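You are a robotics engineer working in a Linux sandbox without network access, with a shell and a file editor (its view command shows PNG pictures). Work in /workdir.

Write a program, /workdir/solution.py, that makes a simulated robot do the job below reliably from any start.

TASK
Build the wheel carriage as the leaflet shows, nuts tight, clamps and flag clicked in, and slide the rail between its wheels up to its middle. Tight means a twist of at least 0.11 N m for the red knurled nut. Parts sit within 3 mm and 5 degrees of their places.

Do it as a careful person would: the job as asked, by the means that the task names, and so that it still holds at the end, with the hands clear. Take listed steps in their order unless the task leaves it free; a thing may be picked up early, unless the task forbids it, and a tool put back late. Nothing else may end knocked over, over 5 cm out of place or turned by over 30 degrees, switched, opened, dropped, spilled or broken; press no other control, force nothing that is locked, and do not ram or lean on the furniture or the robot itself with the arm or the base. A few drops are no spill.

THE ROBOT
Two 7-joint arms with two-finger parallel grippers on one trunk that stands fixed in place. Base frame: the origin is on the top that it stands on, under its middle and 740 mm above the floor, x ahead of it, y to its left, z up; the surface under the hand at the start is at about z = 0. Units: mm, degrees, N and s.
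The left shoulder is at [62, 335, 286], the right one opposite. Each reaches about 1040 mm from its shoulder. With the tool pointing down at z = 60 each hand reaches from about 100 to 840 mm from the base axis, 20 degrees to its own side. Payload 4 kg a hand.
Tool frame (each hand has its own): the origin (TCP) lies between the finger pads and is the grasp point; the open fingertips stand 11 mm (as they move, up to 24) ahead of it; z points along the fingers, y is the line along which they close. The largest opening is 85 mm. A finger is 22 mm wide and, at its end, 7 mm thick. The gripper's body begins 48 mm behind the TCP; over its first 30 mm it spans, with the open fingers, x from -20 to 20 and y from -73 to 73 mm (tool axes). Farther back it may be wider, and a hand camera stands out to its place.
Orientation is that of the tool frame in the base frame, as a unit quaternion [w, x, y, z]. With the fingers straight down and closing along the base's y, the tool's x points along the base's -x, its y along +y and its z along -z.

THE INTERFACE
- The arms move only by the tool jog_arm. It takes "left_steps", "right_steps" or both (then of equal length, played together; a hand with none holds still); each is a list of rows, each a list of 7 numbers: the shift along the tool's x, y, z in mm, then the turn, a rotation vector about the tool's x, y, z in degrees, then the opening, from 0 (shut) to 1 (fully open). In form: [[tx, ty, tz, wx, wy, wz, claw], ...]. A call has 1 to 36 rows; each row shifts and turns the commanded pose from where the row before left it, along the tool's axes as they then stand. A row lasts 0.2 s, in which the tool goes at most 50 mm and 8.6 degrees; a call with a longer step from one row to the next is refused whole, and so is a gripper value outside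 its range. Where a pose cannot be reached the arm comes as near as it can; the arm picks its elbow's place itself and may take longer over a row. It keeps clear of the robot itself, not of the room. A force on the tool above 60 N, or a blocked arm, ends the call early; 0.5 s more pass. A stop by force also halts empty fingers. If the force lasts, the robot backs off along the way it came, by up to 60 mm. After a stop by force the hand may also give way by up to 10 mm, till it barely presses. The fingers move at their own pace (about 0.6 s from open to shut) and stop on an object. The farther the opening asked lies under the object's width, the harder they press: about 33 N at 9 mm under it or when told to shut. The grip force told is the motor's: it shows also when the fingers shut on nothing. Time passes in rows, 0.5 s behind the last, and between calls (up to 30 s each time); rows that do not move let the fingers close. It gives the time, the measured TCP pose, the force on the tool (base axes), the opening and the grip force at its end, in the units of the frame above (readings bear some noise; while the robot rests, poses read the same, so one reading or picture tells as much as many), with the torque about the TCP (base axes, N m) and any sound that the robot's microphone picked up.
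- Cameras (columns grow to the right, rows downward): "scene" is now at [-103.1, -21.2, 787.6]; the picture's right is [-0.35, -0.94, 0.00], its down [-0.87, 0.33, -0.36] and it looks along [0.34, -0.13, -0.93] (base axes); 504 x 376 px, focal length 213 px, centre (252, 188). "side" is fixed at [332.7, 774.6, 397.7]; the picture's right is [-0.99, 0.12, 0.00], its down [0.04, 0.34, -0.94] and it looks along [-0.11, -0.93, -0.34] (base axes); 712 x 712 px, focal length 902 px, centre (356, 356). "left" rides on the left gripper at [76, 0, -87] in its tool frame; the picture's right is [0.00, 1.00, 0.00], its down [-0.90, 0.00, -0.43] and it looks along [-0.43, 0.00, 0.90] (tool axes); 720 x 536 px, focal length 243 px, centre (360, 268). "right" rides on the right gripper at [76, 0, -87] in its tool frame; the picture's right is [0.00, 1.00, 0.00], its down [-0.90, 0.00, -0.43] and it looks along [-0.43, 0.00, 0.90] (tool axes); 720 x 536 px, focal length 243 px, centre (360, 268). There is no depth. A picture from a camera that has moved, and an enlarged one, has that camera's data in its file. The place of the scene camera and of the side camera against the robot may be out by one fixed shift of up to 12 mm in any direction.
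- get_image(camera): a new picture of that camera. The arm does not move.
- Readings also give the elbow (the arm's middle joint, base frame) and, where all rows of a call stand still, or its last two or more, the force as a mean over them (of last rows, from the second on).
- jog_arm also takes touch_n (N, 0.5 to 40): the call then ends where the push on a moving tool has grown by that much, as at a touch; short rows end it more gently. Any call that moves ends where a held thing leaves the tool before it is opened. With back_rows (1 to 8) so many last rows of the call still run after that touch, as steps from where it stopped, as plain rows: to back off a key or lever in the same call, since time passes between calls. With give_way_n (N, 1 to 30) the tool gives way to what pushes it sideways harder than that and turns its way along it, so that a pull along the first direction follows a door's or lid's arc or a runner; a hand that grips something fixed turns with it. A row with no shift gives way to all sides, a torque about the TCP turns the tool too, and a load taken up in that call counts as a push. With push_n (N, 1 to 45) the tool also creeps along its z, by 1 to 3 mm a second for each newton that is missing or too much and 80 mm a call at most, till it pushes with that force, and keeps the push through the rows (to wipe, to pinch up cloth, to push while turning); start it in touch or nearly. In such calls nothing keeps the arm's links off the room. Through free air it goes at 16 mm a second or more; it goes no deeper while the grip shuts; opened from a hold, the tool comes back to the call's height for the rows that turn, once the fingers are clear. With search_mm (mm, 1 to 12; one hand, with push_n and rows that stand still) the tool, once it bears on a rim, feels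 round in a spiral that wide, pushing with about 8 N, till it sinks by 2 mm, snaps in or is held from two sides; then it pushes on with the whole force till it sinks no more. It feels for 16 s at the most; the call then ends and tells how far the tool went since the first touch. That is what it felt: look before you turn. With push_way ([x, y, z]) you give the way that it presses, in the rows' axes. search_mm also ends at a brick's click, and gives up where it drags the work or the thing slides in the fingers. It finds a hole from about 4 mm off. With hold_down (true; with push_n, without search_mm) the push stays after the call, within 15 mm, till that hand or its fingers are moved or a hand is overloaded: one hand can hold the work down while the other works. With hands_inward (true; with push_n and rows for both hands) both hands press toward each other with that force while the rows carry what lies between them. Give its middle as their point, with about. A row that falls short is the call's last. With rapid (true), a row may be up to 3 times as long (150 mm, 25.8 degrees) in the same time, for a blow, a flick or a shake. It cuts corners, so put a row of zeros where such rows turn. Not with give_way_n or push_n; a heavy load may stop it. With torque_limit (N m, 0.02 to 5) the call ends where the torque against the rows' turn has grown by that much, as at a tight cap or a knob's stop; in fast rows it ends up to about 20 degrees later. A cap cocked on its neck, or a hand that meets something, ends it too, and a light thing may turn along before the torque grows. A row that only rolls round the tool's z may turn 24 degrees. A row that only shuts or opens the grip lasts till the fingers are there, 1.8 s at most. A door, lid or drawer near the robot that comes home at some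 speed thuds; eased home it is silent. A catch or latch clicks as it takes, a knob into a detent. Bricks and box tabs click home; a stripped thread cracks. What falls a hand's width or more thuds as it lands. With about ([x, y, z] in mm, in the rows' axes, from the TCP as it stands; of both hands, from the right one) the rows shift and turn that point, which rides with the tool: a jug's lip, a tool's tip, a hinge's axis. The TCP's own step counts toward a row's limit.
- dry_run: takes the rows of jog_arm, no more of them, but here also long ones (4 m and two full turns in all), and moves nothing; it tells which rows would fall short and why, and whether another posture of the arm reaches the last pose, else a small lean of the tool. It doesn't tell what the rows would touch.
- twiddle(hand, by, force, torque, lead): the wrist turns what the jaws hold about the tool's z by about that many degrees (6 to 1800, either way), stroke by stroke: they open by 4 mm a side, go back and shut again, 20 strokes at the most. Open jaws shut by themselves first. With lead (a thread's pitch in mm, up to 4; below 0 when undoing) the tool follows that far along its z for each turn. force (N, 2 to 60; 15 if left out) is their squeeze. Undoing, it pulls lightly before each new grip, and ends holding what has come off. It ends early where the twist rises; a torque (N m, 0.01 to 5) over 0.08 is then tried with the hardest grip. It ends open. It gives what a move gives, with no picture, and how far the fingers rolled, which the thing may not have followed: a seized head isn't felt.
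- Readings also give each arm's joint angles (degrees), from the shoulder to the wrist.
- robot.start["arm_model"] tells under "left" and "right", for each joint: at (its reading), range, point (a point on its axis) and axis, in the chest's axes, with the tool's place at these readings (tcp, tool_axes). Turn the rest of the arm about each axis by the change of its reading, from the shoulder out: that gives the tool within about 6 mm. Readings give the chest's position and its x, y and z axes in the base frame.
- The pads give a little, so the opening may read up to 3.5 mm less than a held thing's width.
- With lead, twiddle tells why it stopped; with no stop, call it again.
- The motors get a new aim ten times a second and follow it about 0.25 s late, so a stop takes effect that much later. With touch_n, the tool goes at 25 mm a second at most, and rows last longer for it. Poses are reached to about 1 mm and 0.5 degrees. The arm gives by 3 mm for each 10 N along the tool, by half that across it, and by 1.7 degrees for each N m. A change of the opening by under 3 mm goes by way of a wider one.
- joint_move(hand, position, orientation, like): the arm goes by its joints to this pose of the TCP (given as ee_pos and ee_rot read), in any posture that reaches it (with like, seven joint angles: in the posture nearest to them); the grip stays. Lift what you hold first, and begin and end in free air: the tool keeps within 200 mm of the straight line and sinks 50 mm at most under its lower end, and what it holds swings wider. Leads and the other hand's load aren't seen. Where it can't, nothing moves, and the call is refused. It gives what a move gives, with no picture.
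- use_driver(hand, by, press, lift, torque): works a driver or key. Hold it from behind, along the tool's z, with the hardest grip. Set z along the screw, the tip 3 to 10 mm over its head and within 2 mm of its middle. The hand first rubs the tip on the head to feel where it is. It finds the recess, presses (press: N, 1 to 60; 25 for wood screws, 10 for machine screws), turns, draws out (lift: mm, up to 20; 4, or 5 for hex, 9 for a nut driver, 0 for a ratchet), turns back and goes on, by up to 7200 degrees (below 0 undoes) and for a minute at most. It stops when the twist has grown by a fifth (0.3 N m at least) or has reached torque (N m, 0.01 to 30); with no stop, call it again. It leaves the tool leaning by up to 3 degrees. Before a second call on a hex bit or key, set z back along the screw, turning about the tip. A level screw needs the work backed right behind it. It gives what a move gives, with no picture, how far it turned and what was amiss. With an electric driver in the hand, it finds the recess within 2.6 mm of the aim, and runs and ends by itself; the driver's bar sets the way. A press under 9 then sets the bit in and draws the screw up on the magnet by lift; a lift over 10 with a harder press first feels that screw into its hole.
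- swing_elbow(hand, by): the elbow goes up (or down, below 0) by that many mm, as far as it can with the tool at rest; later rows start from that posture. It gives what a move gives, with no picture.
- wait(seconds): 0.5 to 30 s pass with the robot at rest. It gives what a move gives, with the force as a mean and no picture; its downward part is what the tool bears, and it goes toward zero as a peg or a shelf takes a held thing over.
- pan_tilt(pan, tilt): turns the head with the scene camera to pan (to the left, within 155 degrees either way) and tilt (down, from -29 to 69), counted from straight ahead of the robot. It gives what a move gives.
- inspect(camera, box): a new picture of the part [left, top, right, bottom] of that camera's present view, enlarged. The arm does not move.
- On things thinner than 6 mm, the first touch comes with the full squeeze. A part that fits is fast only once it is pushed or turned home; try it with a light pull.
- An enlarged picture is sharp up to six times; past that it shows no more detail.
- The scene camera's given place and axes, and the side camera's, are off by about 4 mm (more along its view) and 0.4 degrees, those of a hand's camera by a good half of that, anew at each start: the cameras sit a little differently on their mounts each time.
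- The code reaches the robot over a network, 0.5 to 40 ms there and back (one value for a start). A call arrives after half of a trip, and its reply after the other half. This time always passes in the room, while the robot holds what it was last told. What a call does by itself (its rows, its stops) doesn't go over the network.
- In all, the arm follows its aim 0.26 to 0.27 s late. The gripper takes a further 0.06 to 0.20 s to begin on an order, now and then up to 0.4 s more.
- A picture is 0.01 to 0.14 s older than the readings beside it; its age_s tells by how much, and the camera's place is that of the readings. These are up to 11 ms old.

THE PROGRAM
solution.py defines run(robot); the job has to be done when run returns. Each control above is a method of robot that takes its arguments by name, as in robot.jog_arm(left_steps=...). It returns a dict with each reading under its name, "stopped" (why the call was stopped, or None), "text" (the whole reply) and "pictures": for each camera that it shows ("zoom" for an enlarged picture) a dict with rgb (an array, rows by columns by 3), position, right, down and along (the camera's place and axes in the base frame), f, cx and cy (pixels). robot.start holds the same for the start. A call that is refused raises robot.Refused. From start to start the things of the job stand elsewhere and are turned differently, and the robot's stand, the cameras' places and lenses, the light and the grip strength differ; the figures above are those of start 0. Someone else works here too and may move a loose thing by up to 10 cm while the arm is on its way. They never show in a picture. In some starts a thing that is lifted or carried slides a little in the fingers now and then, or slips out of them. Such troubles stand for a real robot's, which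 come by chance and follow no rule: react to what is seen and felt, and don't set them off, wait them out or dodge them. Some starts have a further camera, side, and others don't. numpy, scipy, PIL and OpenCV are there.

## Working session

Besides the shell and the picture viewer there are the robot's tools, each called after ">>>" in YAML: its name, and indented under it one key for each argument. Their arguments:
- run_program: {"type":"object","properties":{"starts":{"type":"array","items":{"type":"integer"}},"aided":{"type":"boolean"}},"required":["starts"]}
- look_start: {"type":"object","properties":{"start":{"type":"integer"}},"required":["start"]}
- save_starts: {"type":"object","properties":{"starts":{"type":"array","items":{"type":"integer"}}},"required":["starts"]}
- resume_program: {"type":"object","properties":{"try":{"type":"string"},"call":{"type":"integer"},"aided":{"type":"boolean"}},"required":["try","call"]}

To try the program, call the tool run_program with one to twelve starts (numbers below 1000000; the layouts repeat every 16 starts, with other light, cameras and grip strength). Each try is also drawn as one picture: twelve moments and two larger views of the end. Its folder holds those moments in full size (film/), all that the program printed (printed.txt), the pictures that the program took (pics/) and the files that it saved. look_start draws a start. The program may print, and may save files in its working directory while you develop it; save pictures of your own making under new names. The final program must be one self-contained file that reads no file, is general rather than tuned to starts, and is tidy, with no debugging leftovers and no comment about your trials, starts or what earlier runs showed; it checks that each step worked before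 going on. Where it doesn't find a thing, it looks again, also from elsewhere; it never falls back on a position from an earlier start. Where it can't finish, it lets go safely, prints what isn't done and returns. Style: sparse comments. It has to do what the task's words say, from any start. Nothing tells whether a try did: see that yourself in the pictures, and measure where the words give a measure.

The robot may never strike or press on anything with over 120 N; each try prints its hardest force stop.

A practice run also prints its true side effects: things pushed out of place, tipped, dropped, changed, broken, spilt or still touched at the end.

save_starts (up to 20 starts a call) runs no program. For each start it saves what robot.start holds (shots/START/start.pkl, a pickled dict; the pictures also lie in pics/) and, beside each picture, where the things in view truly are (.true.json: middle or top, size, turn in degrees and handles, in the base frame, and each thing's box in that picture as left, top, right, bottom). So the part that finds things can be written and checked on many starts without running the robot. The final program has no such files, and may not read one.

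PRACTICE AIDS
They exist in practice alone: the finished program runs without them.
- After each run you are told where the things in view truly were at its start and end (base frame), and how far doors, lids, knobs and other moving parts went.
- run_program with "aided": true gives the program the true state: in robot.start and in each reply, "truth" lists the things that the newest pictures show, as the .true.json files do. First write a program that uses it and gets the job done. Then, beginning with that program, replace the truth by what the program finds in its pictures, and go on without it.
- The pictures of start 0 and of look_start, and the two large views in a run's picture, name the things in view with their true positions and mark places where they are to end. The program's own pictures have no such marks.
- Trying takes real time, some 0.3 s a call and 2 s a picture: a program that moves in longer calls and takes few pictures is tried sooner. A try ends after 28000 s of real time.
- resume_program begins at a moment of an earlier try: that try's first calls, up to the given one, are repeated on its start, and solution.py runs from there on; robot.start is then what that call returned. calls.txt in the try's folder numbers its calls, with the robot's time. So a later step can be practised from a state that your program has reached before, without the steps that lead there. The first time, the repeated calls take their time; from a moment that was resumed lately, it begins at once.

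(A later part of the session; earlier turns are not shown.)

```bash
cd /workdir && cat dev/p6*.py
```

```text
# ---------------------------------------------------------------- finding and holding parts

PAD = 11.0
MOST_LEAN = 60.0
Place = collections.namedtuple("Place", "paths solids floor")
Place.__doc__ = """Where a part is to go: its poses on each way there, what stands near, and the lowest level for the fingertips."""


class Slipped(Trouble):
    """The part has left the fingers."""


def pads_on_face(grip, angle, floors):
    """Lays the pads on a part's faces, turned by an angle about the closing line, with their tips above the floors.

    A floor is the row (normal, -level) in the part's frame. Gives the tool's pose in that frame and a price.
    """
    T = downward([0, 0, 0], grip.direction, angle)
    x, y, z = T[:3, :3].T
    middle = grip.along * heading(grip.direction) + (grip.low + grip.high) / 2 * UP
    face = np.array([a * grip.length * heading(grip.direction) + b * (grip.high - grip.low) * UP
                     for a, b in itertools.product(np.linspace(-0.5, 0.5, 9), repeat=2)])
    aside = np.arange(-9, 9.1)
    depth = np.full(len(aside), (face @ z).max() + 2)
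    for *normal, offset in floors:
        height = (middle + aside[:, None] * x) @ normal + offset - PAD * abs(x @ normal) - (grip.width / 2 + 8) * abs(y @ normal)
        depth = np.minimum(depth, height / -(z @ normal))
    covered = (ramp(PAD - abs(face @ x - aside[:, None]), 0, 2) * ramp(depth[:, None] - face @ z, 0, 2)).mean(1)
    k = np.argmax(covered - 0.02 * abs(aside))
    tips = middle + aside[k] * x + depth[k] * z
    return at(T, tips - tip_length(grip.width) * z), grip.price + 2 * (1 - covered[k]) + 40 * max(0.3 - covered[k], 0)


def floor_in(pose, height):
    """A level of the room in a part's frame."""
    return pose[2] - [0, 0, 0, height]


class Handler(Cell):
    """Finds loose parts, picks them up and puts them down."""

    def __init__(self, robot):
        super().__init__(robot)
        self.tray, self.bad_grasps = None, []
        self.span = self.grasped = self.source = None

    def floors(self, kind, point):
        """The levels on which a part near a point may rest."""
        if kind is PLATE:
            return [15, 0]
        if self.tray is None:
            return [5.5, 0] if kind in (CLAMP, FLAG) else [0]
        return [5.5] if self.tray.gap(np.r_[point[:2], 2]) < 0 else [0]

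    def scan(self, point, yaw=None):
        """Notes the parts that lie round a point."""
        if not self.view_from(point, 230, yaw):
            return
        covers = [solid.corners for solid in (*self.trunk, *self.furniture[:1], Solid(self.jig, 84, 62, 64))]
        kinds = [kind for kind in KINDS if self.wanted[kind]]
        found = spot(self.arm.look(point, 340), kinds, covers, self.floors)
        if self.wanted[RAIL] and not any(thing.kind is RAIL for thing in found + self.things):
            found += spot(self.arm.picture(), [RAIL], covers, self.floors)
        for thing in found:
            rivals = [other for other in self.things if other.kind is thing.kind and thing.meets(other)]
            if norm((thing.middle - self.jig[:3, 3])[:2]) < 480 and all(thing.score > other.score for other in rivals):
                self.things = [other for other in self.things if other not in rivals] + [thing]

    def lookouts(self, wider=False):
        """Points round the jig from above which the bench is seen."""
        cells = [(-230, -110), (-230, 110), (0, 110), (230, 110), (230, -110), (0, -110)]
        if wider:
            cells = [(-115, 0), (115, 0), (350, 0), (350, -220), (115, -220), (-115, -220), (-350, -220), (-350, 0), (-300, 200), (300, 200)]
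        points = [moved(self.jig, [u, v, 0]) for u, v in cells]
        return [p for p in points if not wider or p[0] > 50 and min(solid.gap(p) for solid in self.trunk) > 50]

    def survey(self):
        for point in self.lookouts():
            self.scan(point)
        plate = self.find(PLATE)
        if plate.pose[2, 3] > 10:
            frame = level(*plate.pose[:2, 3], 0, bearing(plate.pose[:2, 0]))
            self.tray = Solid(frame @ shift(36), 160, 70, 5.5)
            self.fixtures = [self.tray, Solid(frame, 60, 40, 15),
                             *(Solid(frame @ shift(u, v), 10, 12, 12) for u, v in ((65, -16), (100, -16), (82, 20)))]

    def examine(self, thing):
        """Looks at a part from close by, and from a second side unless it is a ring that stands on the bench."""
        kind, near, views = thing.kind, thing.middle, []
        self.arm.opening = max(self.arm.opening, 36)
        for _ in range(2):
            yaw = bearing(self.arm.aim[:2, 0]) + 90 * np.sign(-self.arm.sign * self.arm.joints[6] or 1) if views else None
            if not self.view_from(near, 130 if kind.large else 90, yaw, 0, [self.arm] if views else None):
                break
            views.append(self.arm.look(near, max(3 * kind.radius, 80)))
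            seen = locate(views, kind, near, self.floors(kind, near))
            if seen is None:
                return False
            thing.pose, thing.score, near = seen.pose, 1 + seen.score, seen.middle
            if kind.large or kind.ring and seen.tilt < 1 and seen.score > 1.15:
                break
        return bool(views)

    def find(self, kind):
        """A loose part of a kind, seen from close by. Where parts are missing, the bench is searched again."""
        lookouts = [(point, None) for point in self.lookouts() + self.lookouts(wider=True)]
        lookouts += [(point, bearing(point) + 90) for point in self.lookouts()]
        failures = []
        for searched in range(len(lookouts) + 1):
            while len(known := self.known(kind)) == self.wanted[kind] or known and searched >= 6:
                thing = min(known, key=lambda thing: norm(thing.middle - self.jig[:3, 3]))
                near = thing.middle
                repeated = sum(norm((near - other)[:2]) < 12 for other in failures)
                if repeated < 2 + searched // 10 and self.examine(thing):
                    return thing
                self.things.remove(thing)
                failures.append(near)
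                if not repeated and len(failures) < 4:
                    self.scan(near * [1, 1, 0])
            if lookouts:
                k = np.argmin([norm(point - self.arm.aim[:3, 3]) for point, _ in lookouts[:max(6 - searched, 1)]])
                self.scan(*lookouts.pop(k))
        raise Trouble(f"no {kind.name} is to be found")

    def holds(self, thing, place):
        """The ways to hold a part where it lies and at a place, as (price, poses that it may count as, hold, grip)."""
        kind, goal, found = thing.kind, place.paths[0][-1], []
        copies = kind.copies(thing.pose)
        for poses, grip in itertools.product([copies] if thing.tilt < 0.1 else [[T] for T in copies], kind.grips):
            pose, own = poses[0], np.array([0, 0, 1, -grip.lowest])
            if abs(pose[2, :3] @ heading(grip.direction + 90)) > 0.3:
                continue
            floors = [floor_in(pose, 1.2), own if thing.tilt < 20 else floor_in(pose, kind.bottom(pose) + 1.2),
                      own if place.floor is None else floor_in(goal, place.floor)]
            for angle in np.arange(-180, 180, 11.25):
                way = downward([0, 0, 0], grip.direction, angle)[:3, 2]
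                leans = np.array([angle_between(T[:3, :3] @ way, -UP) for T in (pose, goal)])
                if leans.max() < MOST_LEAN:
                    hold, price = pads_on_face(grip, angle, floors)
                    found.append((price + leans.mean() / 9 + leans[1] / 20 * (place.floor is None), poses, hold, grip))
        return sorted(found, key=lambda one: one[0])

    def ways(self, paths, hold, opening, solids, change, slack=0.0):
        """The options of taking a hand along one of a part's paths."""
        options, shape = [], hand_shape(round(opening))
        for path in paths:
            poses = [T @ hold for T in path]
            efforts = [(arm, effort) for arm in self.usable() if (effort := self.effort(arm, poses, change)) is not None]
            if efforts and (gap := gaps(solids, [raised(T, slack) for T in poses], shape, 5).min()) > -slack / 2:
                options += [Option(effort + 3 * shortage(gap, 5), arm, poses, part=path[-1]) for arm, effort in efforts]
        return options

    def grasps(self, thing, place):
        """The options of picking a part up so that the same hand can bring it to a place."""
        options, solids = [], self.solids(but=thing)
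        for price, poses, hold, grip in self.holds(thing, place):
            if price > min((option.price + 1.5 for option in options), default=22):
                break
            picks = []
            for room, extra in ((14, 0), (8, 1)):
                paths = [[shift(*-35 * (T @ hold)[:3, 2]) @ raised(T, 12), raised(T, 12), T] for T in poses]
                picks += [way._replace(price=way.price + extra, opening=grip.width + room)
                          for way in self.ways(paths, hold, grip.width + room, solids, 2.5)]
                if min((way.price for way in picks), default=9) < 1:
                    break
            puts = self.ways(place.paths, hold, grip.width + 8, place.solids, 0.2) if picks else []
            for pick in picks:
                if onward := [put.price for put in puts if put.arm is pick.arm]:
                    again = sum(3 * np.exp(-norm(rotvec(inv(T) @ pick.poses[-1])) / 30)
                                for T in self.bad_grasps if norm(T[:3, 3] - pick.poses[-1][:3, 3]) < 20)
                    options.append(pick._replace(price=price + pick.price + min(onward) + again, hold=hold, grip=grip))
        return options

    def bench_place(self, thing, rest, drop=0.0):
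        """Free spots on the bench, within easy reach, where a part can be put down."""
        spots = [self.jig @ shift(u, v) for u in range(-280, 281, 35) for v in range(-175, 176, 35)]
        room = gaps(self.solids(but=thing), spots, np.c_[disc(thing.kind.radius + 8, 3, 16), np.zeros(16)], 20)
        prices = [4 * shortage(gap, FAR) + norm(T[:3, 3] - thing.middle) / 200 + norm(T[:3, 3] - self.jig[:3, 3]) / 200
                  + 8 * shortage(min(norm((T[:3, 3] - arm.shoulder)[:2]) for arm in self.arms), 300) + 50 * (gap < 10)
                  for T, gap in zip(spots, room)]
        chosen = []
        for k in np.argsort(prices):
            if len(chosen) < 3 and all(norm(spots[k][:3, 3] - T[:3, 3]) > 100 for T in chosen):
                chosen.append(spots[k])
        ends = [raised(T, drop) @ turn(z=yaw) @ rest for T in chosen for yaw in range(0, 360, 30)]
        return Place([[raised(T, 25), T] for T in ends], self.solids(but=thing), 1.2)

    def pick(self, thing, options):
        """Closes the fingers on a part and lifts it."""
        kind, best = thing.kind, self.take_best(options)
        if best is None:
            raise Trouble(f"the {kind.name} cannot be reached")
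        arm, (above, near, grasp), grip = best.arm, best.poses, best.grip
        touched = arm.follow(arm.steps(above, near, 5) + arm.steps(near, grasp, 3), 2, touch_n=5)
        if touched and arm.pose[2, 3] > grasp[2, 3] + 2:
            self.bad_grasps += [grasp, grasp @ turn(z=180)]
            raise Trouble(f"the fingers met something above the {kind.name}")
        view = arm.look(thing.middle, max(2.4 * kind.radius, 45))
        share, pose = refit(view, kind, best.part, [np.zeros(3), *disc(2, 0, 4)], [1.5, 1.5, 0, 0, 0, 3 * bool(kind.period)], shift())
        if share + presence(view, kind, pose) / 2 < 0.55 or norm(pose[:3, 3] - best.part[:3, 3]) > 4.5:
            raise Trouble(f"the {kind.name} is not between the fingers")
        part = inv(view.tool) @ pose
        middle, closing = moved(part, kind.middle), part[:3, :3] @ heading(grip.direction + 90)
        square = swing_to(closing, [0, np.sign(closing[1]), 0])
        self.grasped = arm.grip(0)
        if not grip.width - 4 < self.grasped < grip.width + 1.5:
            arm.grip(best.opening)
            raise Trouble(f"the fingers did not close on the {kind.name} as they should")
        self.things = [other for other in self.things if not thing.meets(other)]
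        thing.hold = inv(shift(middle[0], 0, middle[2]) @ square @ shift(*-middle) @ part)
        self.held, self.span, self.source = thing, grip.width, pose
        arm.follow(arm.steps(arm.aim, near, 4) + arm.steps(near, above, 18))
        self.still_held()

    def still_held(self):
        thing = self.held
        if self.arm.width < self.grasped - 4:
            self.held = None
            raise Slipped(f"the {thing.kind.name} slipped out of the fingers")
        thing.pose = self.arm.pose @ inv(thing.hold)

    def check_hold(self, view):
        """Measures how the part sits in the fingers now."""
        thing, kind = self.held, self.held.kind
        pose, axes = view.tool @ inv(thing.hold), turn(z=bearing(view.tool[:2, 1]))
        share, seen = refine([view], kind, pose, [0.3, 1, 0, 0, 0, 0], axes)
        if norm(seen[:3, 3] - pose[:3, 3]) > 1 or share < 0.4:
            fits = [refine([view], kind, raised(pose, -sunk), [0.3, 0.7, 4, 4, 0, 0], axes) for sunk in (0, 3, 6)]
            slid = max(fits, key=lambda fit: fit[0] + presence(view, kind, fit[1]))
            share, seen = slid if slid[0] > max(share + 0.15, 0.55) else (share, seen)
        if share > 0.25:
            thing.hold = inv(seen) @ view.tool

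    def carry(self, place):
        """Takes the held part to the start of one of a place's paths. Gives its pose at the end."""
        self.still_held()
        best = self.take_best(self.ways(place.paths, self.held.hold, self.span + 8, place.solids, 0, 3))
        self.still_held()
        if best is None:
            raise Trouble(f"the {self.held.kind.name} cannot be brought to its place")
        return best.part

    def lower(self, pose, pace, force):
        """Takes the held part towards a pose till it touches. Gives the height that it then has above the pose."""
        self.arm.line(pose @ self.held.hold, pace, 1, touch_n=force)
        self.still_held()
        return self.held.pose[2, 3] - pose[2, 3]

    def let_go(self, rise):
        self.arm.grip(self.span + 8)
        self.held = None
        self.arm.line(raised(self.arm.aim, rise), 15)

    def put_down(self, place):
        thing, pose = self.held, self.carry(place)
        self.check_hold(self.arm.look(thing.middle, max(2.4 * thing.kind.radius, 45)))
        self.lower(raised(pose, -3 * (thing.kind.bottom(pose) < 1)), 2, 3)
        self.let_go(45)
        thing.pose = raised(thing.pose, -thing.kind.bottom(thing.pose))
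        self.things.append(thing)

    def relay(self, thing):
        """Grasps and a place on the bench that set a part upright, or else lay it where that can be done."""
        kind = thing.kind
        rest = kind.rests[int(thing.tilt > 135 and not kind.large)][0]
        places = [self.bench_place(thing, rest, drop) for drop in (0, 7)[:1 + kind.ring]]
        options, place = min(((self.grasps(thing, place), place) for place in places),
                             key=lambda one: min((option.price for option in one[0]), default=np.inf))
        if not options and (holds := self.holds(thing, places[-1])):
            _, (pose, *_), hold, grip = holds[0]
            place = self.bench_place(thing, kind.resting(at(pose, [0, 0, 0])))
            if paths := [path for path in place.paths
                         if any(way.price < 1 for way in self.ways([path], hold, grip.width + 14, place.solids, 0, 1))]:
                place = place._replace(paths=paths)
                options = self.grasps(thing, place)
        return options, place

    def fetch(self, kind, place_for):
        """Picks up a part for a place. One that lies wrongly or out of the way is first put down elsewhere."""
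        for _ in range(6):
            thing = self.find(kind)
            if kind.ring and kind is not NUT and thing.tilt > 150:
                thing.pose = thing.pose @ shift(*kind.middle) @ HEAD @ shift(*-kind.middle)
            if thing.tilt < 30 and (options := self.grasps(thing, place_for(thing))):
                return self.pick(thing, options)
            options, place = self.relay(thing)
            self.pick(thing, options)
            self.put_down(place)
        raise Trouble(f"the {kind.name} cannot be taken the right way up")

    def back_off(self):
        """Draws the hand clear and puts down what it holds."""
        arm = self.arm
        if self.held is None:
            arm.grip(min(max(arm.opening, arm.width + 6), FULL_OPENING))
        arm.line(arm.within_reach(raised(arm.aim, max(125 - arm.aim[2, 3], 0))), 5, 1, touch_n=15)
        if self.held is not None:
            with contextlib.suppress(Trouble):
                self.put_down(self.bench_place(self.held, self.held.kind.rests[0][0]))
        if self.held is not None:
            self.put_down(Place([[raised(self.source, 25), self.source]], [], None))
```

```bash
cd /workdir && cat dev/p7*.py; cat dev/log.py dev/trace.py dev/st.py dev/h.py dev/mkres.py dev/ed.py
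```

```text
# ---------------------------------------------------------------- the job

DECK, RAIL_LEVEL, NUT_LEVEL = 46.0, 21.0, 52.0
OVERHEAD = 88.0
RAIL_RUN = 152.0
POKES = [np.zeros(3)] * 2 + [radius * heading(a) for radius, first in ((1.2, 0), (2.3, 30)) for a in np.array([0, 180, 60, 240, 120, 300]) + first]


class Builder(Handler):
    """The leaflet's steps. Parts that are built in are kept with their poses in the carriage's frame."""

    def __init__(self, robot):
        super().__init__(robot)
        self.built, self.tops = [], [16.0] * 3

    def prepare(self):
        self.find_workplace()
        for arm in self.arms:
            self.unfold(arm)
            self.park(arm)
        for arm in sorted(self.arms, key=lambda arm: -norm(arm.shoulder - self.jig[:3, 3])):
            if arm.carriage is None:
                self.calibrate(arm)
        if not self.usable():
            raise Trouble("the jig cannot be measured")
        self.use(self.arm if self.arm.carriage is not None else self.usable()[0])
        self.survey()

    def mounted(self):
        return [Thing(thing.kind, self.arm.carriage @ thing.pose) for thing in self.built]

    def carriage_solids(self, thing, bolt=None):
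        """What stands in the way at the carriage, but for the bolt that the fingers straddle."""
        C = self.arm.carriage
        guides = [Solid(C @ shift(a * u, b * v), length, width, 20) for a in (1, -1) for b in (1, -1)
                  for u, v, length, width in ((43, 26, 5, 18), (36.5, 32, 12, 5))]
        bolts = [post(C @ shift(*b), 2.6, BOLT_TIP) for k, b in enumerate(BOLTS) if k != bolt]
        return [*self.surroundings(thing), Solid(C, 80, 58, 16), *guides, *bolts, *(other.solid for other in self.mounted())]

    def covers(self):
        """The bodies that hide the top plate's edges or blend with them."""
        things = [thing for thing in self.mounted() if thing.kind in (NUT, CLAMP, FLAG, RAIL)]
        return [body for thing in things + [self.held] * bool(self.held) for body in thing.bodies]

    def measure_carriage(self, views, by_plate):
        """The carriage only rests in the jig and shifts a little, so it is measured before each part."""
        old = self.arm.carriage
        if by_plate:
            share, deck = refine(views, PLATE, raised(old, DECK), [1, 1, 0, 0, 0, 1.5], covers=self.covers())
            new = raised(deck, -DECK)
        else:
            x, share = fit_edges(views, [(bolt_shapes(self.tops), "light")], lambda x: old @ level(*x[:2], 0, x[2]),
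                                 np.zeros(3), (1.5, 0.8, 0.5), lambda x: 0.4 * x / [1, 1, 1.5], self.held.bodies)
            new = old @ level(*x[:2], 0, x[2])
        if share < 0.15:
            raise Trouble("the carriage is not in its place in the jig")
        if share > 0.35:
            for arm in self.arms:
                if arm.carriage is not None:
                    arm.carriage = arm.carriage @ inv(old) @ new

    def bring(self, kind, seat, bolt=None):
        """Fetches a part and holds it above the carriage. Gives the one of its like seats that suits the hand."""
        def place_for(thing):
            seats = kind.copies(self.arm.carriage @ seat)
            return Place([[raised(T, OVERHEAD - seat[2, 3]), T] for T in seats], self.carriage_solids(thing, bolt), None)

        self.fetch(kind, place_for)
        return inv(self.arm.carriage) @ self.carry(place_for(self.held))

    def take_aim(self, seat):
        """From above and a little behind the seat, measures the carriage and how the part is held."""
        arm, thing = self.arm, self.held
        above = raised(arm.carriage @ seat, OVERHEAD - seat[2, 3]) @ thing.hold
        back = unit(np.cross(above[:3, 1], UP)) * (50 if thing.kind.large else 0)
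        arm.line(arm.within_reach(shift(*back) @ above), 12, 2)
        arm.settle()
        self.still_held()
        view = arm.look((thing.middle + moved(arm.carriage, [0, 0, 55])) / 2, 150 if thing.kind.large else 95)
        self.check_hold(view)
        thing.pose = view.tool @ inv(thing.hold)
        self.measure_carriage([view], thing.kind in (CLAMP, FLAG))

    def hover(self, pose):
        """Brings the held part exactly to a pose just below it. False if it touches something."""
        for _ in range(2):
            if self.lower(pose, 4, 6) > 1.5:
                return False
            if not self.arm.reply["stopped"]:
                self.arm.settle()
        self.arm.line(pose @ self.held.hold)
        return True

    def has_caught(self):
        """Draws the held part up a little. If the carriage comes along, the part is fast in it and is lowered again."""
        arm, deck = self.arm, raised(self.arm.carriage, DECK)
        arm.line(raised(arm.aim, 6), 2, 2)
        self.still_held()
        if self.held.kind not in (NUT, CLAMP, FLAG):
            return False
        view = arm.look(deck[:3, 3], 110)
        _, seen = max((refine([view], PLATE, raised(deck, lift), [1, 1, 2, 2, 2, 1.5], covers=self.covers()) for lift in (0, 5)),
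                      key=lambda fit: fit[0])
        caught = moved(inv(seen), self.held.middle)[2] < moved(inv(deck), self.held.middle)[2] - 2.2
        if caught:
            self.lower(raised(self.held.pose, -7), 1, 4)
        return caught

    def feel_in(self, seat):
        """Lowers the held part above its seat, and round it, till it slips over the bolt's tip. None if it catches there."""
        for k, aside in enumerate(POKES):
            if k < 2:
                self.take_aim(seat)
            mouth = shift(*aside) @ raised(self.arm.carriage @ seat, BOLT_TIP - seat[2, 3])
            if self.hover(raised(mouth, 3)) and self.lower(raised(mouth, -6), 1.5, 6) < 2.5:
                return shift(*aside) @ self.arm.carriage @ seat
            if self.has_caught():
                return None
        raise Trouble(f"the {self.held.kind.name} does not go in")

    def push_home(self, pose, slack):
        """Lowers a part on its bolt till it rests no more than slack above a pose."""
        for aside in POKES[1:5]:
            if self.lower(shift(*aside * 0.6) @ raised(pose, -3), 2 if self.held.kind is NUT else 4, 7) < 3 + slack:
                return
            self.arm.line(raised(self.arm.aim, 2))
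        if self.lower(pose, 2, 7) > 7 and not self.has_caught():
            raise Trouble(f"the {self.held.kind.name} sticks on its bolt")

    def build_in(self, seat, rise):
        thing = self.held
        self.let_go(rise)
        self.wanted[thing.kind] -= 1
        self.built.append(Thing(thing.kind, seat))

    def thread(self, kind, bolt=None):
        """Puts a ring on a bolt, or the plate on all three, and lowers it till it rests."""
        seat = shift(*(BOLTS[bolt] if bolt is not None else (0, 0)), self.tops[bolt or 0])
        seat = self.bring(kind, seat, bolt)
        if (pose := self.feel_in(seat)) is not None:
            self.push_home(pose, 7 if kind is NUT else 2)
        if kind is NUT:
            self.build_in(at(seat, [*seat[:2, 3], self.held.pose[2, 3]]), 0)
        else:
            self.build_in(seat, 80 - seat[2, 3])
        for k in range(3) if bolt is None else [bolt]:
            self.tops[k] += kind.size[2]

    def straddle(self, nut, bolt):
        """Brings upright, open fingers round a nut. The strokes need an arm that is not folded up tightly."""
        def cramp(arm):
            return 8 * shortage(norm(arm.reach(arm.carriage @ nut.pose @ grasp)) - 250, 90)

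        arm, grasp = self.arm, downward([0, 0, 3.5 + tip_length(18)], 0)
        near = norm(arm.aim[:3, 3] - (arm.carriage @ nut.pose @ grasp)[:3, 3]) < 8
        if cramp(arm) or not near or angle_between(arm.aim[:3, 2], -UP) > 3:
            self.back_off()
            paths = [[raised(T, 40), T] for T in NUT.copies(arm.carriage @ nut.pose)]
            ways = self.ways(paths, grasp, 27, self.carriage_solids(None, bolt), 2.5)
            if not self.take_best([way._replace(price=way.price + cramp(way.arm), opening=27) for way in ways]):
                raise Trouble("the nut cannot be reached from above")
            arm = self.arm
            arm.line(arm.aim, still=2)
            arm.settle()
            self.measure_carriage([arm.look(moved(arm.carriage, [0, 0, 55]), 95)], True)
        arm.line(downward((arm.carriage @ nut.pose @ grasp)[:3, 3], bearing(arm.aim[:2, 0])), 4, 1, touch_n=6)

    def screw_on(self, bolt):
        """Puts a nut on a bolt and turns it down to the plate."""
        if self.tops[bolt] < BOLT_TIP:
            self.thread(NUT, bolt)
        nut = self.built[-1]
        self.straddle(nut, bolt)
        arm, pose = self.arm, self.arm.carriage @ nut.pose
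        if presence(arm.look(pose[:3, 3], 60), NUT, pose) < 0.2:
            self.built.pop()
            self.wanted[NUT] += 1
            self.tops[bolt] = NUT_LEVEL
            raise Trouble("the nut did not stay on its bolt")
        self.tighten(nut, bolt)

    def tighten(self, nut, bolt):
        arm, tight = self.arm, False
        while not tight and arm.pose[2, 3] > NUT_LEVEL + 1.2 + tip_length(18):
            reply = arm.note(self.robot.twiddle(hand=arm.side, by=1800, lead=0.8, torque=0.17))
            tight = "torque asked for" in (reply["stopped"] or "")
            if reply["stopped"] and not tight:
                break
        arm.lose_aim()
        arm.opening = 28
        arm.line(raised(arm.aim, 40), 10)
        arm.unwind()
        view = arm.look(moved(arm.carriage, [*BOLTS[bolt], 58]), 70)
        _, seen = refine([view], NUT, arm.carriage @ at(nut.pose, [*BOLTS[bolt], NUT_LEVEL + 1]), [0.5, 0.5, 5, 0, 0, 0])
        nut.pose = at(nut.pose, [*BOLTS[bolt], max(seen[2, 3], NUT_LEVEL)])
        if not tight or seen[2, 3] > NUT_LEVEL + 2.5:
            raise Trouble("the nut is not tight on the plate")

    def click_in(self, kind, slot):
        """Feels a part's peg into a slot of the top plate till it snaps."""
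        seat = self.bring(kind, shift(*slot, DECK))
        arm = self.arm
        for force in (12, 18, 25):
            self.take_aim(seat)
            mouth = raised(arm.carriage @ seat, 6)
            if not self.hover(raised(mouth, 3)):
                break
            arm.snapped = False
            self.lower(raised(mouth, -2), 1, 3)
            if not arm.snapped:
                arm.follow([arm.aim] * 3, push_n=force, search_mm=4, push_way=(-arm.aim[2, :3]).tolist())
                arm.note(self.robot.wait(seconds=1))
            if arm.snapped or self.has_caught():
                self.carriage_height = 78
                return self.build_in(seat, 45)
            arm.line(raised(arm.aim, 10), 5)
        raise Trouble(f"the {kind.name} does not click in")

    def check_rail(self):
        """Measures how the rail sits in the fingers. Its pitch is less plain to see, so a slight one is ignored."""
        view, rail = self.arm.picture(), self.held
        pose = view.tool @ inv(rail.hold)
        flat, pitched = (refine([view], RAIL, pose, [0, 1, free, 0, free, 1], pose, (4, 2.5, 1.2, 0.5))[1] for free in (0, 8))
        droop = moved(inv(pose) @ pitched, [100, 0, 0])[2]
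        rail.hold = inv(pitched if abs(droop) > 3.5 else flat) @ view.tool

    def rail_place(self, rail):
        """The ways in from either side. They run along the jig, for the carriage lines up in its guides when it is pressed."""
        seats = RAIL.copies(at(self.jig, self.arm.carriage[:3, 3] + (RAIL_LEVEL - 0.4) * UP))
        paths = [[T @ shift(-RAIL_RUN, 0, 30), T @ shift(-RAIL_RUN), T] for T in seats]
        body = np.c_[RAIL.skin, np.zeros(len(RAIL.skin))]
        paths = [path for path in paths if gaps(self.surroundings(rail), path, body).min() > 2]
        if not paths:
            raise Trouble("there is no room for the rail")
        return Place(paths, self.carriage_solids(rail), None)

    def guide_rail(self, seat):
        """Takes the held rail along its line, by stages, to a seat. False if it meets something."""
        for along in (-105, -50, -4, 0):
            goal = seat @ shift(along)
            self.lower(goal, 3, 7)
            if norm(self.held.pose[:3, 3] - goal[:3, 3]) > 8:
                return False
            self.arm.settle()
        return True

    def push_rail(self, home):
        """Slides the held rail in. It is let go pressed towards the pair of wheels, lest it drop out of one of them."""
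        arm = self.arm
        for aside in ((0, 0), (0, 1.5), (0, -1.5), (1.2, 0), (-1.2, 0), (0, 3), (0, -3), (0, 4.5)):
            self.check_rail()
            seat = home @ shift(0, *aside)
            self.hover(seat @ shift(-RAIL_RUN))
            if self.guide_rail(seat):
                across = arm.carriage[:3, 1]
                arm.line(at(turn(z=0.6 * (home[:3, 1] @ across)) @ arm.aim, arm.aim[:3, 3]))
                arm.line(shift(*4 * across) @ arm.aim, 1, 1, touch_n=3)
                return self.build_in(inv(arm.carriage) @ home, 45)
            arm.line(seat @ shift(-RAIL_RUN) @ self.held.hold, 6)
        raise Trouble("the rail does not go in between the wheels")

    def see_rail(self):
        """The rail's pose, from pictures taken on both its sides."""
        arm, views = self.arm, []
        middle = moved(arm.carriage, [0, 0, 40])
        for side in (90, -90):
            if self.view_from(middle, 150, bearing(arm.carriage[:2, 0]) + side, 0, [arm]):
                views.append(arm.look(middle, 210))
        if len(views) < 2:
            raise Trouble("the rail cannot be looked at")
        self.measure_carriage(views, True)
        u = np.arange(-140, 140, 0.2)
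        lines = moved(arm.carriage, [[[x, v, RAIL_LEVEL + 19] for x in u] for v in range(-8, 9, 2)])
        blue = np.sort(sample(views[-1].likeness(RAIL), views[-1].project(lines)), 0)[-3] > 0.5
        if not blue.any() or abs(np.ptp(u[blue]) - RAIL.size[0]) > 10:
            raise Trouble("the rail is not to be seen in the carriage")
        middle = arm.carriage @ shift(u[blue][[0, -1]].mean(), 0, RAIL_LEVEL + 9)
        fits = [refine(views, RAIL, middle @ turn(y=pitch) @ shift(*-RAIL.middle), [6, 2, 3, 0, 5, 3], middle, (6, 4, 2.5, 1.2, 0.5),
                       [moved(arm.carriage, block(82, 60, 16, 52))]) for pitch in (-4, 0, 4)]
        return max(fits, key=lambda fit: fit[0])[1]

    def draw_rail(self, seen):
        """Takes the rail by one end and draws it out of the carriage. Gives its seat."""
        arm, hold = self.arm, downward([-64, 0, 2 + tip_length(20)], 0)
        place, paths = self.rail_place(None), []
        for _, out, home in place.paths:
            pose = min(RAIL.copies(seen), key=lambda T: norm(rotvec(inv(home) @ T)))
            paths.append([raised(pose, 45), pose, out, home])
        best = self.take_best([way._replace(opening=34) for way in self.ways(paths, hold, 34, place.solids[:-1], 0) if way.arm is arm])
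        if best is None or arm.line(best.poses[1], 5, 2, touch_n=4):
            raise Trouble("the rail's end cannot be reached")
        arm.settle()
        arm.line(best.poses[1])
        self.held, self.span, self.grasped = self.built.pop(), 20, arm.grip(0)
        self.held.hold, self.wanted[RAIL] = hold, 1
        arm.follow(arm.steps(arm.aim, best.poses[3], 1, 0.7) + arm.steps(best.poses[3], best.poses[2], 8))
        return best.part

    def fit_rail(self):
        """Slides the rail in, anew if need be, till it lies level with its middle between the wheels."""
        if self.wanted[RAIL]:
            self.fetch(RAIL, self.rail_place)
            self.push_rail(self.carry(self.rail_place(self.held)))
        for _ in range(3):
            seen = self.see_rail()
            off = inv(self.arm.carriage) @ seen
            along, _, height = moved(off, RAIL.middle) - RAIL.middle - RAIL_LEVEL * UP
            if abs(along) < 1.8 and -2.8 < height < 0.8 and norm(rotvec(off)) < 3:
                return
            self.push_rail(self.draw_rail(seen))
        raise Trouble("the rail does not stay level at its middle")

    def steps(self):
        bolts = ["the lone bolt", "the first bolt of the pair", "the second bolt of the pair"]
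        steps = [("find the jig and the parts", self.prepare)]
        for kinds in ([HEX, SPACER, SPACER], [WHEEL] * 3, [SPACER] * 3):
            steps += [(f"put a {kind.name} on {bolts[k]}", self.thread, kind, k) for k, kind in enumerate(kinds)]
        steps.append(("put the top plate on", self.thread, PLATE))
        steps += [(f"screw a nut tight on {bolts[k]}", self.screw_on, k) for k in range(3)]
        steps.append(("click the sensor flag in", self.click_in, FLAG, FLAG_SLOT))
        steps += [("click a belt clamp in", self.click_in, CLAMP, slot) for slot in CLAMP_SLOTS]
        return steps + [("slide the rail in up to its middle", self.fit_rail)]

    def attempt(self, step, *arguments):
        """Tries a step till it has worked. Gives the last trouble if it does not."""
        last = None
        for _ in range(6):
            try:
                if last and self.jig is not None:
                    self.back_off()
                step(*arguments)
                return None
            except (Trouble, self.robot.Refused) as trouble:
                last = trouble
        return last

    def withdraw(self):
        if self.jig is not None:
            self.attempt(self.back_off)
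            self.attempt(self.park, self.arm)


def run(robot):
    builder = Builder(robot)
    steps = builder.steps()
    for k, (_, step, *arguments) in enumerate(steps):
        if trouble := builder.attempt(step, *arguments):
            print(f"Stopped: {trouble}. Not done:", "; ".join(name for name, *_ in steps[k:]) + ".")
            break
    builder.withdraw()

# dev logging
import pickle as _pk, time as _time, os as _os, traceback as _tb
np.set_printoptions(precision=1, suppress=True, linewidth=200)
_LOG = open('log.txt', 'w', buffering=1)
_N = {'call': 0, 'pic': 0, 't': 0.0, 't0': _time.time()}
def log(*a):
    print(f"[{_N['call']} {_N['t']:.0f}s]", *a, file=_LOG)
def keep(name, view, **more):
    d = {k: v for k, v in view.__dict__.items() if k not in ('maps', 'rgb')}
    d['jpg'] = cv2.imencode('.png', view.rgb[..., ::-1])[1]; d.update(more)
    _pk.dump(d, open(name + '.pkl', 'wb'))
class Spy:
    def __init__(self, robot):
        self._r = robot; self.truth = None
    def __getattr__(self, name):
        f = getattr(self._r, name)
        if name in ('start', 'Refused'): return f
        def call(**k):
            _N['call'] += 1
            try: r = f(**k)
            except Exception as e:
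                log('REFUSED', name, str(e)[:200]); raise
            _N['t'] = r.get('time_s', _N['t'])
            if r.get('truth'): self.truth = r['truth']['things'] if isinstance(r['truth'], dict) else r['truth']
            t = r['text']
            if name == 'dry_run':
                if 'would fall short' in t: log('dry', list(k)[0], t[:260].replace('\n', ' '))
            else:
                extra = [l for l in t.split('\n') if l and not l.startswith(('left_', 'right_', 'chest', 'head', 'time_s', 'left joints', 'right joints'))]
                extra = [l for l in extra if "row's line" not in l]
                if extra and name not in ('inspect', 'get_image'): log(name, ' | '.join(extra)[:300])
            return r
        return call
def _traced(cls, name, after):
    f = getattr(cls, name)
    def g(self, *a, **k):
        r = f(self, *a, **k); after(self, r, *a, **k); return r
    setattr(cls, name, g)
def _pic(arm, view, *a, **k):
    _N['pic'] += 1; keep(f"v{_N['pic']:03d}", view, truth=arm.robot.truth, width=arm.width, side=arm.side, call=_N['call']); view.name = f"v{_N['pic']:03d}"
_traced(Arm, 'picture', _pic)
def ps(T):
    s, y = swing_and_yaw(T); return f"{T[:3,3]} yaw {y:.0f} swing {norm(s):.0f}"
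def _go(cell, r, goal, then=(), arm=None):
    a = arm or cell.arm
    log('go', a.side, ps(goal), r, 'off', a.pose[:3,3]-goal[:3,3], 'J', a.joints.round().astype(int))
_traced(Cell, 'go', _go)

# dev tracing
def _wrap(cls, name, before=None, after=None):
    f = getattr(cls, name)
    def g(self, *a, **k):
        s = before(self, *a, **k) if before else None
        r = f(self, *a, **k)
        if after: after(self, r, s, *a, **k)
        return r
    setattr(cls, name, g)
def _last(): return f"v{_N['pic']:03d}"
def _th(t): return f"{t.kind.name.split()[-1]} {t.middle} tilt {t.tilt:.0f} yaw {bearing(t.pose[:2,0]):.0f} sc {t.score:.2f}"
def _note(**k):
    with open('fits.pkl', 'ab') as f: _pk.dump(dict(view=_last(), **k), f)
_wrap(Handler, 'scan', after=lambda c, r, s, *a: log('scan', _last(), [len(c.known(k)) for k in KINDS]))
_wrap(Handler, 'examine', after=lambda c, r, s, t: (log('examine', _last(), r, _th(t)), _note(what='examine', kind=t.kind.name, pose=t.pose, ok=r)))
def _best(c, r, s, options):
    if r is None or r.hold is not None or r.part is not None:
        log('best', None if r is None else f"{r.arm.side} price {r.price:.1f} {ps(r.poses[-1])} open {r.opening}", 'of', len(options))
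_wrap(Cell, 'take_best', after=_best)
def _hold(t): return f"{moved(inv(t.hold), t.kind.middle)} r {rotvec(inv(t.hold) @ turn(x=180))}"
_wrap(Handler, 'pick', after=lambda c, r, s, t, o: log('picked', _last(), t.kind.name, 'w', c.grasped, c.arm.width, 'hold', _hold(t)))
def _ch(c, r, s, view):
    t = c.held; d = view.tool @ inv(t.hold) @ s @ inv(view.tool); p = moved(view.tool @ inv(s), t.kind.middle)
    log('hold', _last(), 'moved', (moved(d, p) - p) @ turn(z=bearing(view.tool[:2,1]))[:3,:3], f'{norm(rotvec(d)):.1f}deg', 'w', c.arm.width, 'shares', _S[:], 'pres %.2f' % presence(view, t.kind, view.tool @ inv(t.hold)))
    _note(what='hold', kind=t.kind.name, pose=view.tool @ inv(t.hold), old=view.tool @ inv(s))
_S = []
_fe = fit_edges
def fit_edges(*a, **k):
    r = _fe(*a, **k); _S.append(round(float(r[1]), 2)); return r
_wrap(Handler, 'check_hold', lambda c, v: (_S.clear(), c.held.hold)[1], _ch)
def _mc(c, r, s, view, by_plate):
    d = inv(s) @ c.arm.carriage; log('carriage', _last(), d[:2,3], f'{bearing(d[:2,0]):.1f}deg', _S[:]); _note(what='carriage', pose=c.arm.carriage, old=s, tops=list(c.tops), plate=by_plate)
_wrap(Builder, 'measure_carriage', lambda c, *a: (_S.clear(), c.arm.carriage)[1], _mc)
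_wrap(Handler, 'lower', after=lambda c, r, s, pose, pace, force: log(f'lower to {pose[2,3]:.1f} f{force}: +{r:.1f}', 'side', (c.held.pose-pose)[:2,3], 'F', np.array(c.arm.reply.get(c.arm.side + '_ft_force')), 'STOP' if c.arm.reply['stopped'] else ''))
_wrap(Cell, 'calibrate', after=lambda c, r, s, a: log('calibrate', a.side, r, c.jig[:2,3], a.camera_error, 'bias', a.bias))
_wrap(Arm, 'jump', after=lambda a, r, s, T: log('jump', a.side, r, s, a.joints.round()), before=lambda a, T: a.joints.round())
_wrap(Arm, 'swing_elbow', after=lambda a, r, s: log('SWING', a.side, a.joints.round()))
_wrap(Handler, 'back_off', before=lambda c: log('BACK OFF'))
_init = Trouble.__init__
def _ti(self, *a): _init(self, *a); log('TROUBLE', *a); _T.append(str(a[0])[-44:])
Trouble.__init__ = _ti; _T = []
_wrap(Builder, 'attempt', before=lambda c, step, *a: log('=====', step.__name__, *[getattr(x, 'name', x) for x in a if not isinstance(x, Arm)], f"real {_time.time()-_N['t0']:.0f}"))
def _save(c, step, *a):
    r = [x.reply for x in c.arms]
    for x in c.arms: x.reply = {'stopped': None}
    class P(_pk.Pickler):
        def persistent_id(self, o):
            if isinstance(o, Kind): return ('kind', o.name)
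            if isinstance(o, Spy): return ('robot', 0)
            if isinstance(o, type) and o.__name__ in ('Arm', 'Thing', 'Solid', 'Grip'): return ('cls', o.__name__)
    with open(f"state{_N['call']}.pkl", 'wb') as f: P(f).dump((_N['step'], c.__dict__))
    _N['step'] += 1
    for x, y in zip(c.arms, r): x.reply = y
_N['step'] = 0
_wrap(Builder, 'attempt', before=_save)
_run = run
def run(robot):
    try: _run(Spy(robot))
    except Exception:
        log(_tb.format_exc()); print(_tb.format_exc()[-500:])
    print(_N['call'], 'calls', round(_N['t']), 's; real', round(_time.time()-_N['t0']), _T[:8])
_wrap(Builder, 'has_caught', lambda c: _S.clear(), lambda c, r, s: log('caught', _last(), r, _S[:]))
_wrap(Builder, 'see_rail', after=lambda c, r, s: log('see rail', _last(), moved(inv(c.arm.carriage) @ r, RAIL.middle), rotvec(inv(c.arm.carriage) @ r), _S[-3:], 'C-jig', (inv(c.jig) @ c.arm.carriage)[:2, 3], round(wrap(bearing((inv(c.jig) @ c.arm.carriage)[:2, 0]), 180), 1)))
_wrap(Builder, 'check_rail', lambda c: c.held.hold, lambda c, r, s: log('rail hold', _last(), (s @ inv(c.held.hold))[:3, 3], rotvec(s @ inv(c.held.hold))))
exec(open('/workdir/dev/t_see.py').read().split("if __name__")[0]); exec(open('dev/fake.py').read())
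def state(run, call):
    run=glob.glob('runs/*'+run)[0]; r=Fake(int(run.split('start')[1])%16); c=Builder(r)
    class U(pickle.Unpickler):
        def persistent_load(s,p): return r if p[0]=='robot' else globals()[p[1]] if p[0]=='cls' else byname[p[1]]
    fresh=[a.__dict__ for a in c.arms]
    k,d=U(open(f'{run}/state{call}.pkl','rb')).load(); c.__dict__.update(d)
    for a,f in zip(c.arms,fresh): a.__dict__={**f,**a.__dict__}
    return c,fits(run)
"""dev helpers: exec the parts, load views, draw."""
import glob, pickle, sys, os
import numpy as np
os.chdir('/workdir')
for _f in sorted(glob.glob('dev/p[0-9]_*.py')): exec(compile(open(_f).read(), _f, 'exec'), globals())
sys.path.insert(0, '/workdir')
from mont import mont
from PIL import Image, ImageDraw
np.set_printoptions(precision=2, suppress=True, linewidth=200)
def loadv(f, err=None):
    d = pickle.load(open(f, 'rb'))
    if 'jpg' in d: d['rgb'] = cv2.imdecode(d.pop('jpg'), 1)[..., ::-1].copy()
    if 'told' in d:
        v = View.__new__(View); v.__dict__.update(d); v.maps = {}
        if err is not None: v.correct(np.array(err, float))
        return v
    return View(d, None if err is None else np.array(err, float))
def draw(view, T=None, shape=(), covers=(), gamma=0.7, pts=None, col=(0,255,0)):
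    im = (255*(view.rgb/255.)**gamma).astype(np.uint8).copy()
    for solids, cue in shape:
        p, n = outline(view, T, solids, covers)
        if len(p):
            for u in view.project(moved(T, p)): cv2.circle(im, (int(u[0]), int(u[1])), 0, col, -1)
    if pts is not None:
        for u in view.project(np.array(pts, float).reshape(-1,3)): cv2.circle(im, (int(u[0]), int(u[1])), 2, (255,0,255), -1)
    return Image.fromarray(im)
def tri(obs):
    A=np.zeros((3,3));b=np.zeros(3)
    for v,uv in obs:
        d=unit(v.camera[:3,:3]@np.r_[(np.array(uv)-v.centre)/v.f,1]);M=np.eye(3)-np.outer(d,d);A+=M;b+=M@v.eye
    return np.linalg.solve(A,b)
E0=[0.65,1.81,0.77,-0.11,-0.06,0.17]
"""mkres.py RUN CALL [laststep]: writes dev/resume.py, which restores the builder's state at that call."""
import sys, base64, zlib, glob
run=glob.glob('/workdir/runs/*'+sys.argv[1])[0]
b=base64.b64encode(zlib.compress(open(f'{run}/state{sys.argv[2]}.pkl','rb').read())).decode()
last=sys.argv[3] if len(sys.argv)>3 else 'None'
open('/workdir/dev/resume.py','w').write(f'''
import base64 as _b64, zlib as _zl, io as _io
_binit, _bsteps = Builder.__init__, Builder.steps
def _restore(self, robot):
    _binit(self, robot)
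    class U(_pk.Unpickler):
        def persistent_load(self, p):
            return robot if p[0] == 'robot' else globals()[p[1]] if p[0] == 'cls' else next(k for k in KINDS if k.name == p[1])
    fresh = [a.__dict__ for a in self.arms]
    _N['step'], d = U(_io.BytesIO(_zl.decompress(_b64.b64decode("{b}")))).load()
    _N['call'] = {sys.argv[2]}
    self.__dict__.update(d)
    for a, f in zip(self.arms, fresh):
        a.__dict__ = {{**f, **a.__dict__}}; a.note(robot.start)
Builder.__init__ = _restore
Builder.steps = lambda self: _bsteps(self)[_N['step']:{last}]
''')
class F:
    def __init__(self, n):
        import glob; self.p=glob.glob(f'/workdir/dev/{n}*.py')[0]; self.s=open(self.p).read()
    def __call__(self, a, b):
        assert self.s.count(a)==1,(a,self.s.count(a)); self.s=self.s.replace(a,b); open(self.p,'w').write(self.s)
    def between(self, a, b, new):
        i=self.s.index(a); j=self.s.index(b,i+1); self.s=self.s[:i]+new+self.s[j:]; open(self.p,'w').write(self.s)
```

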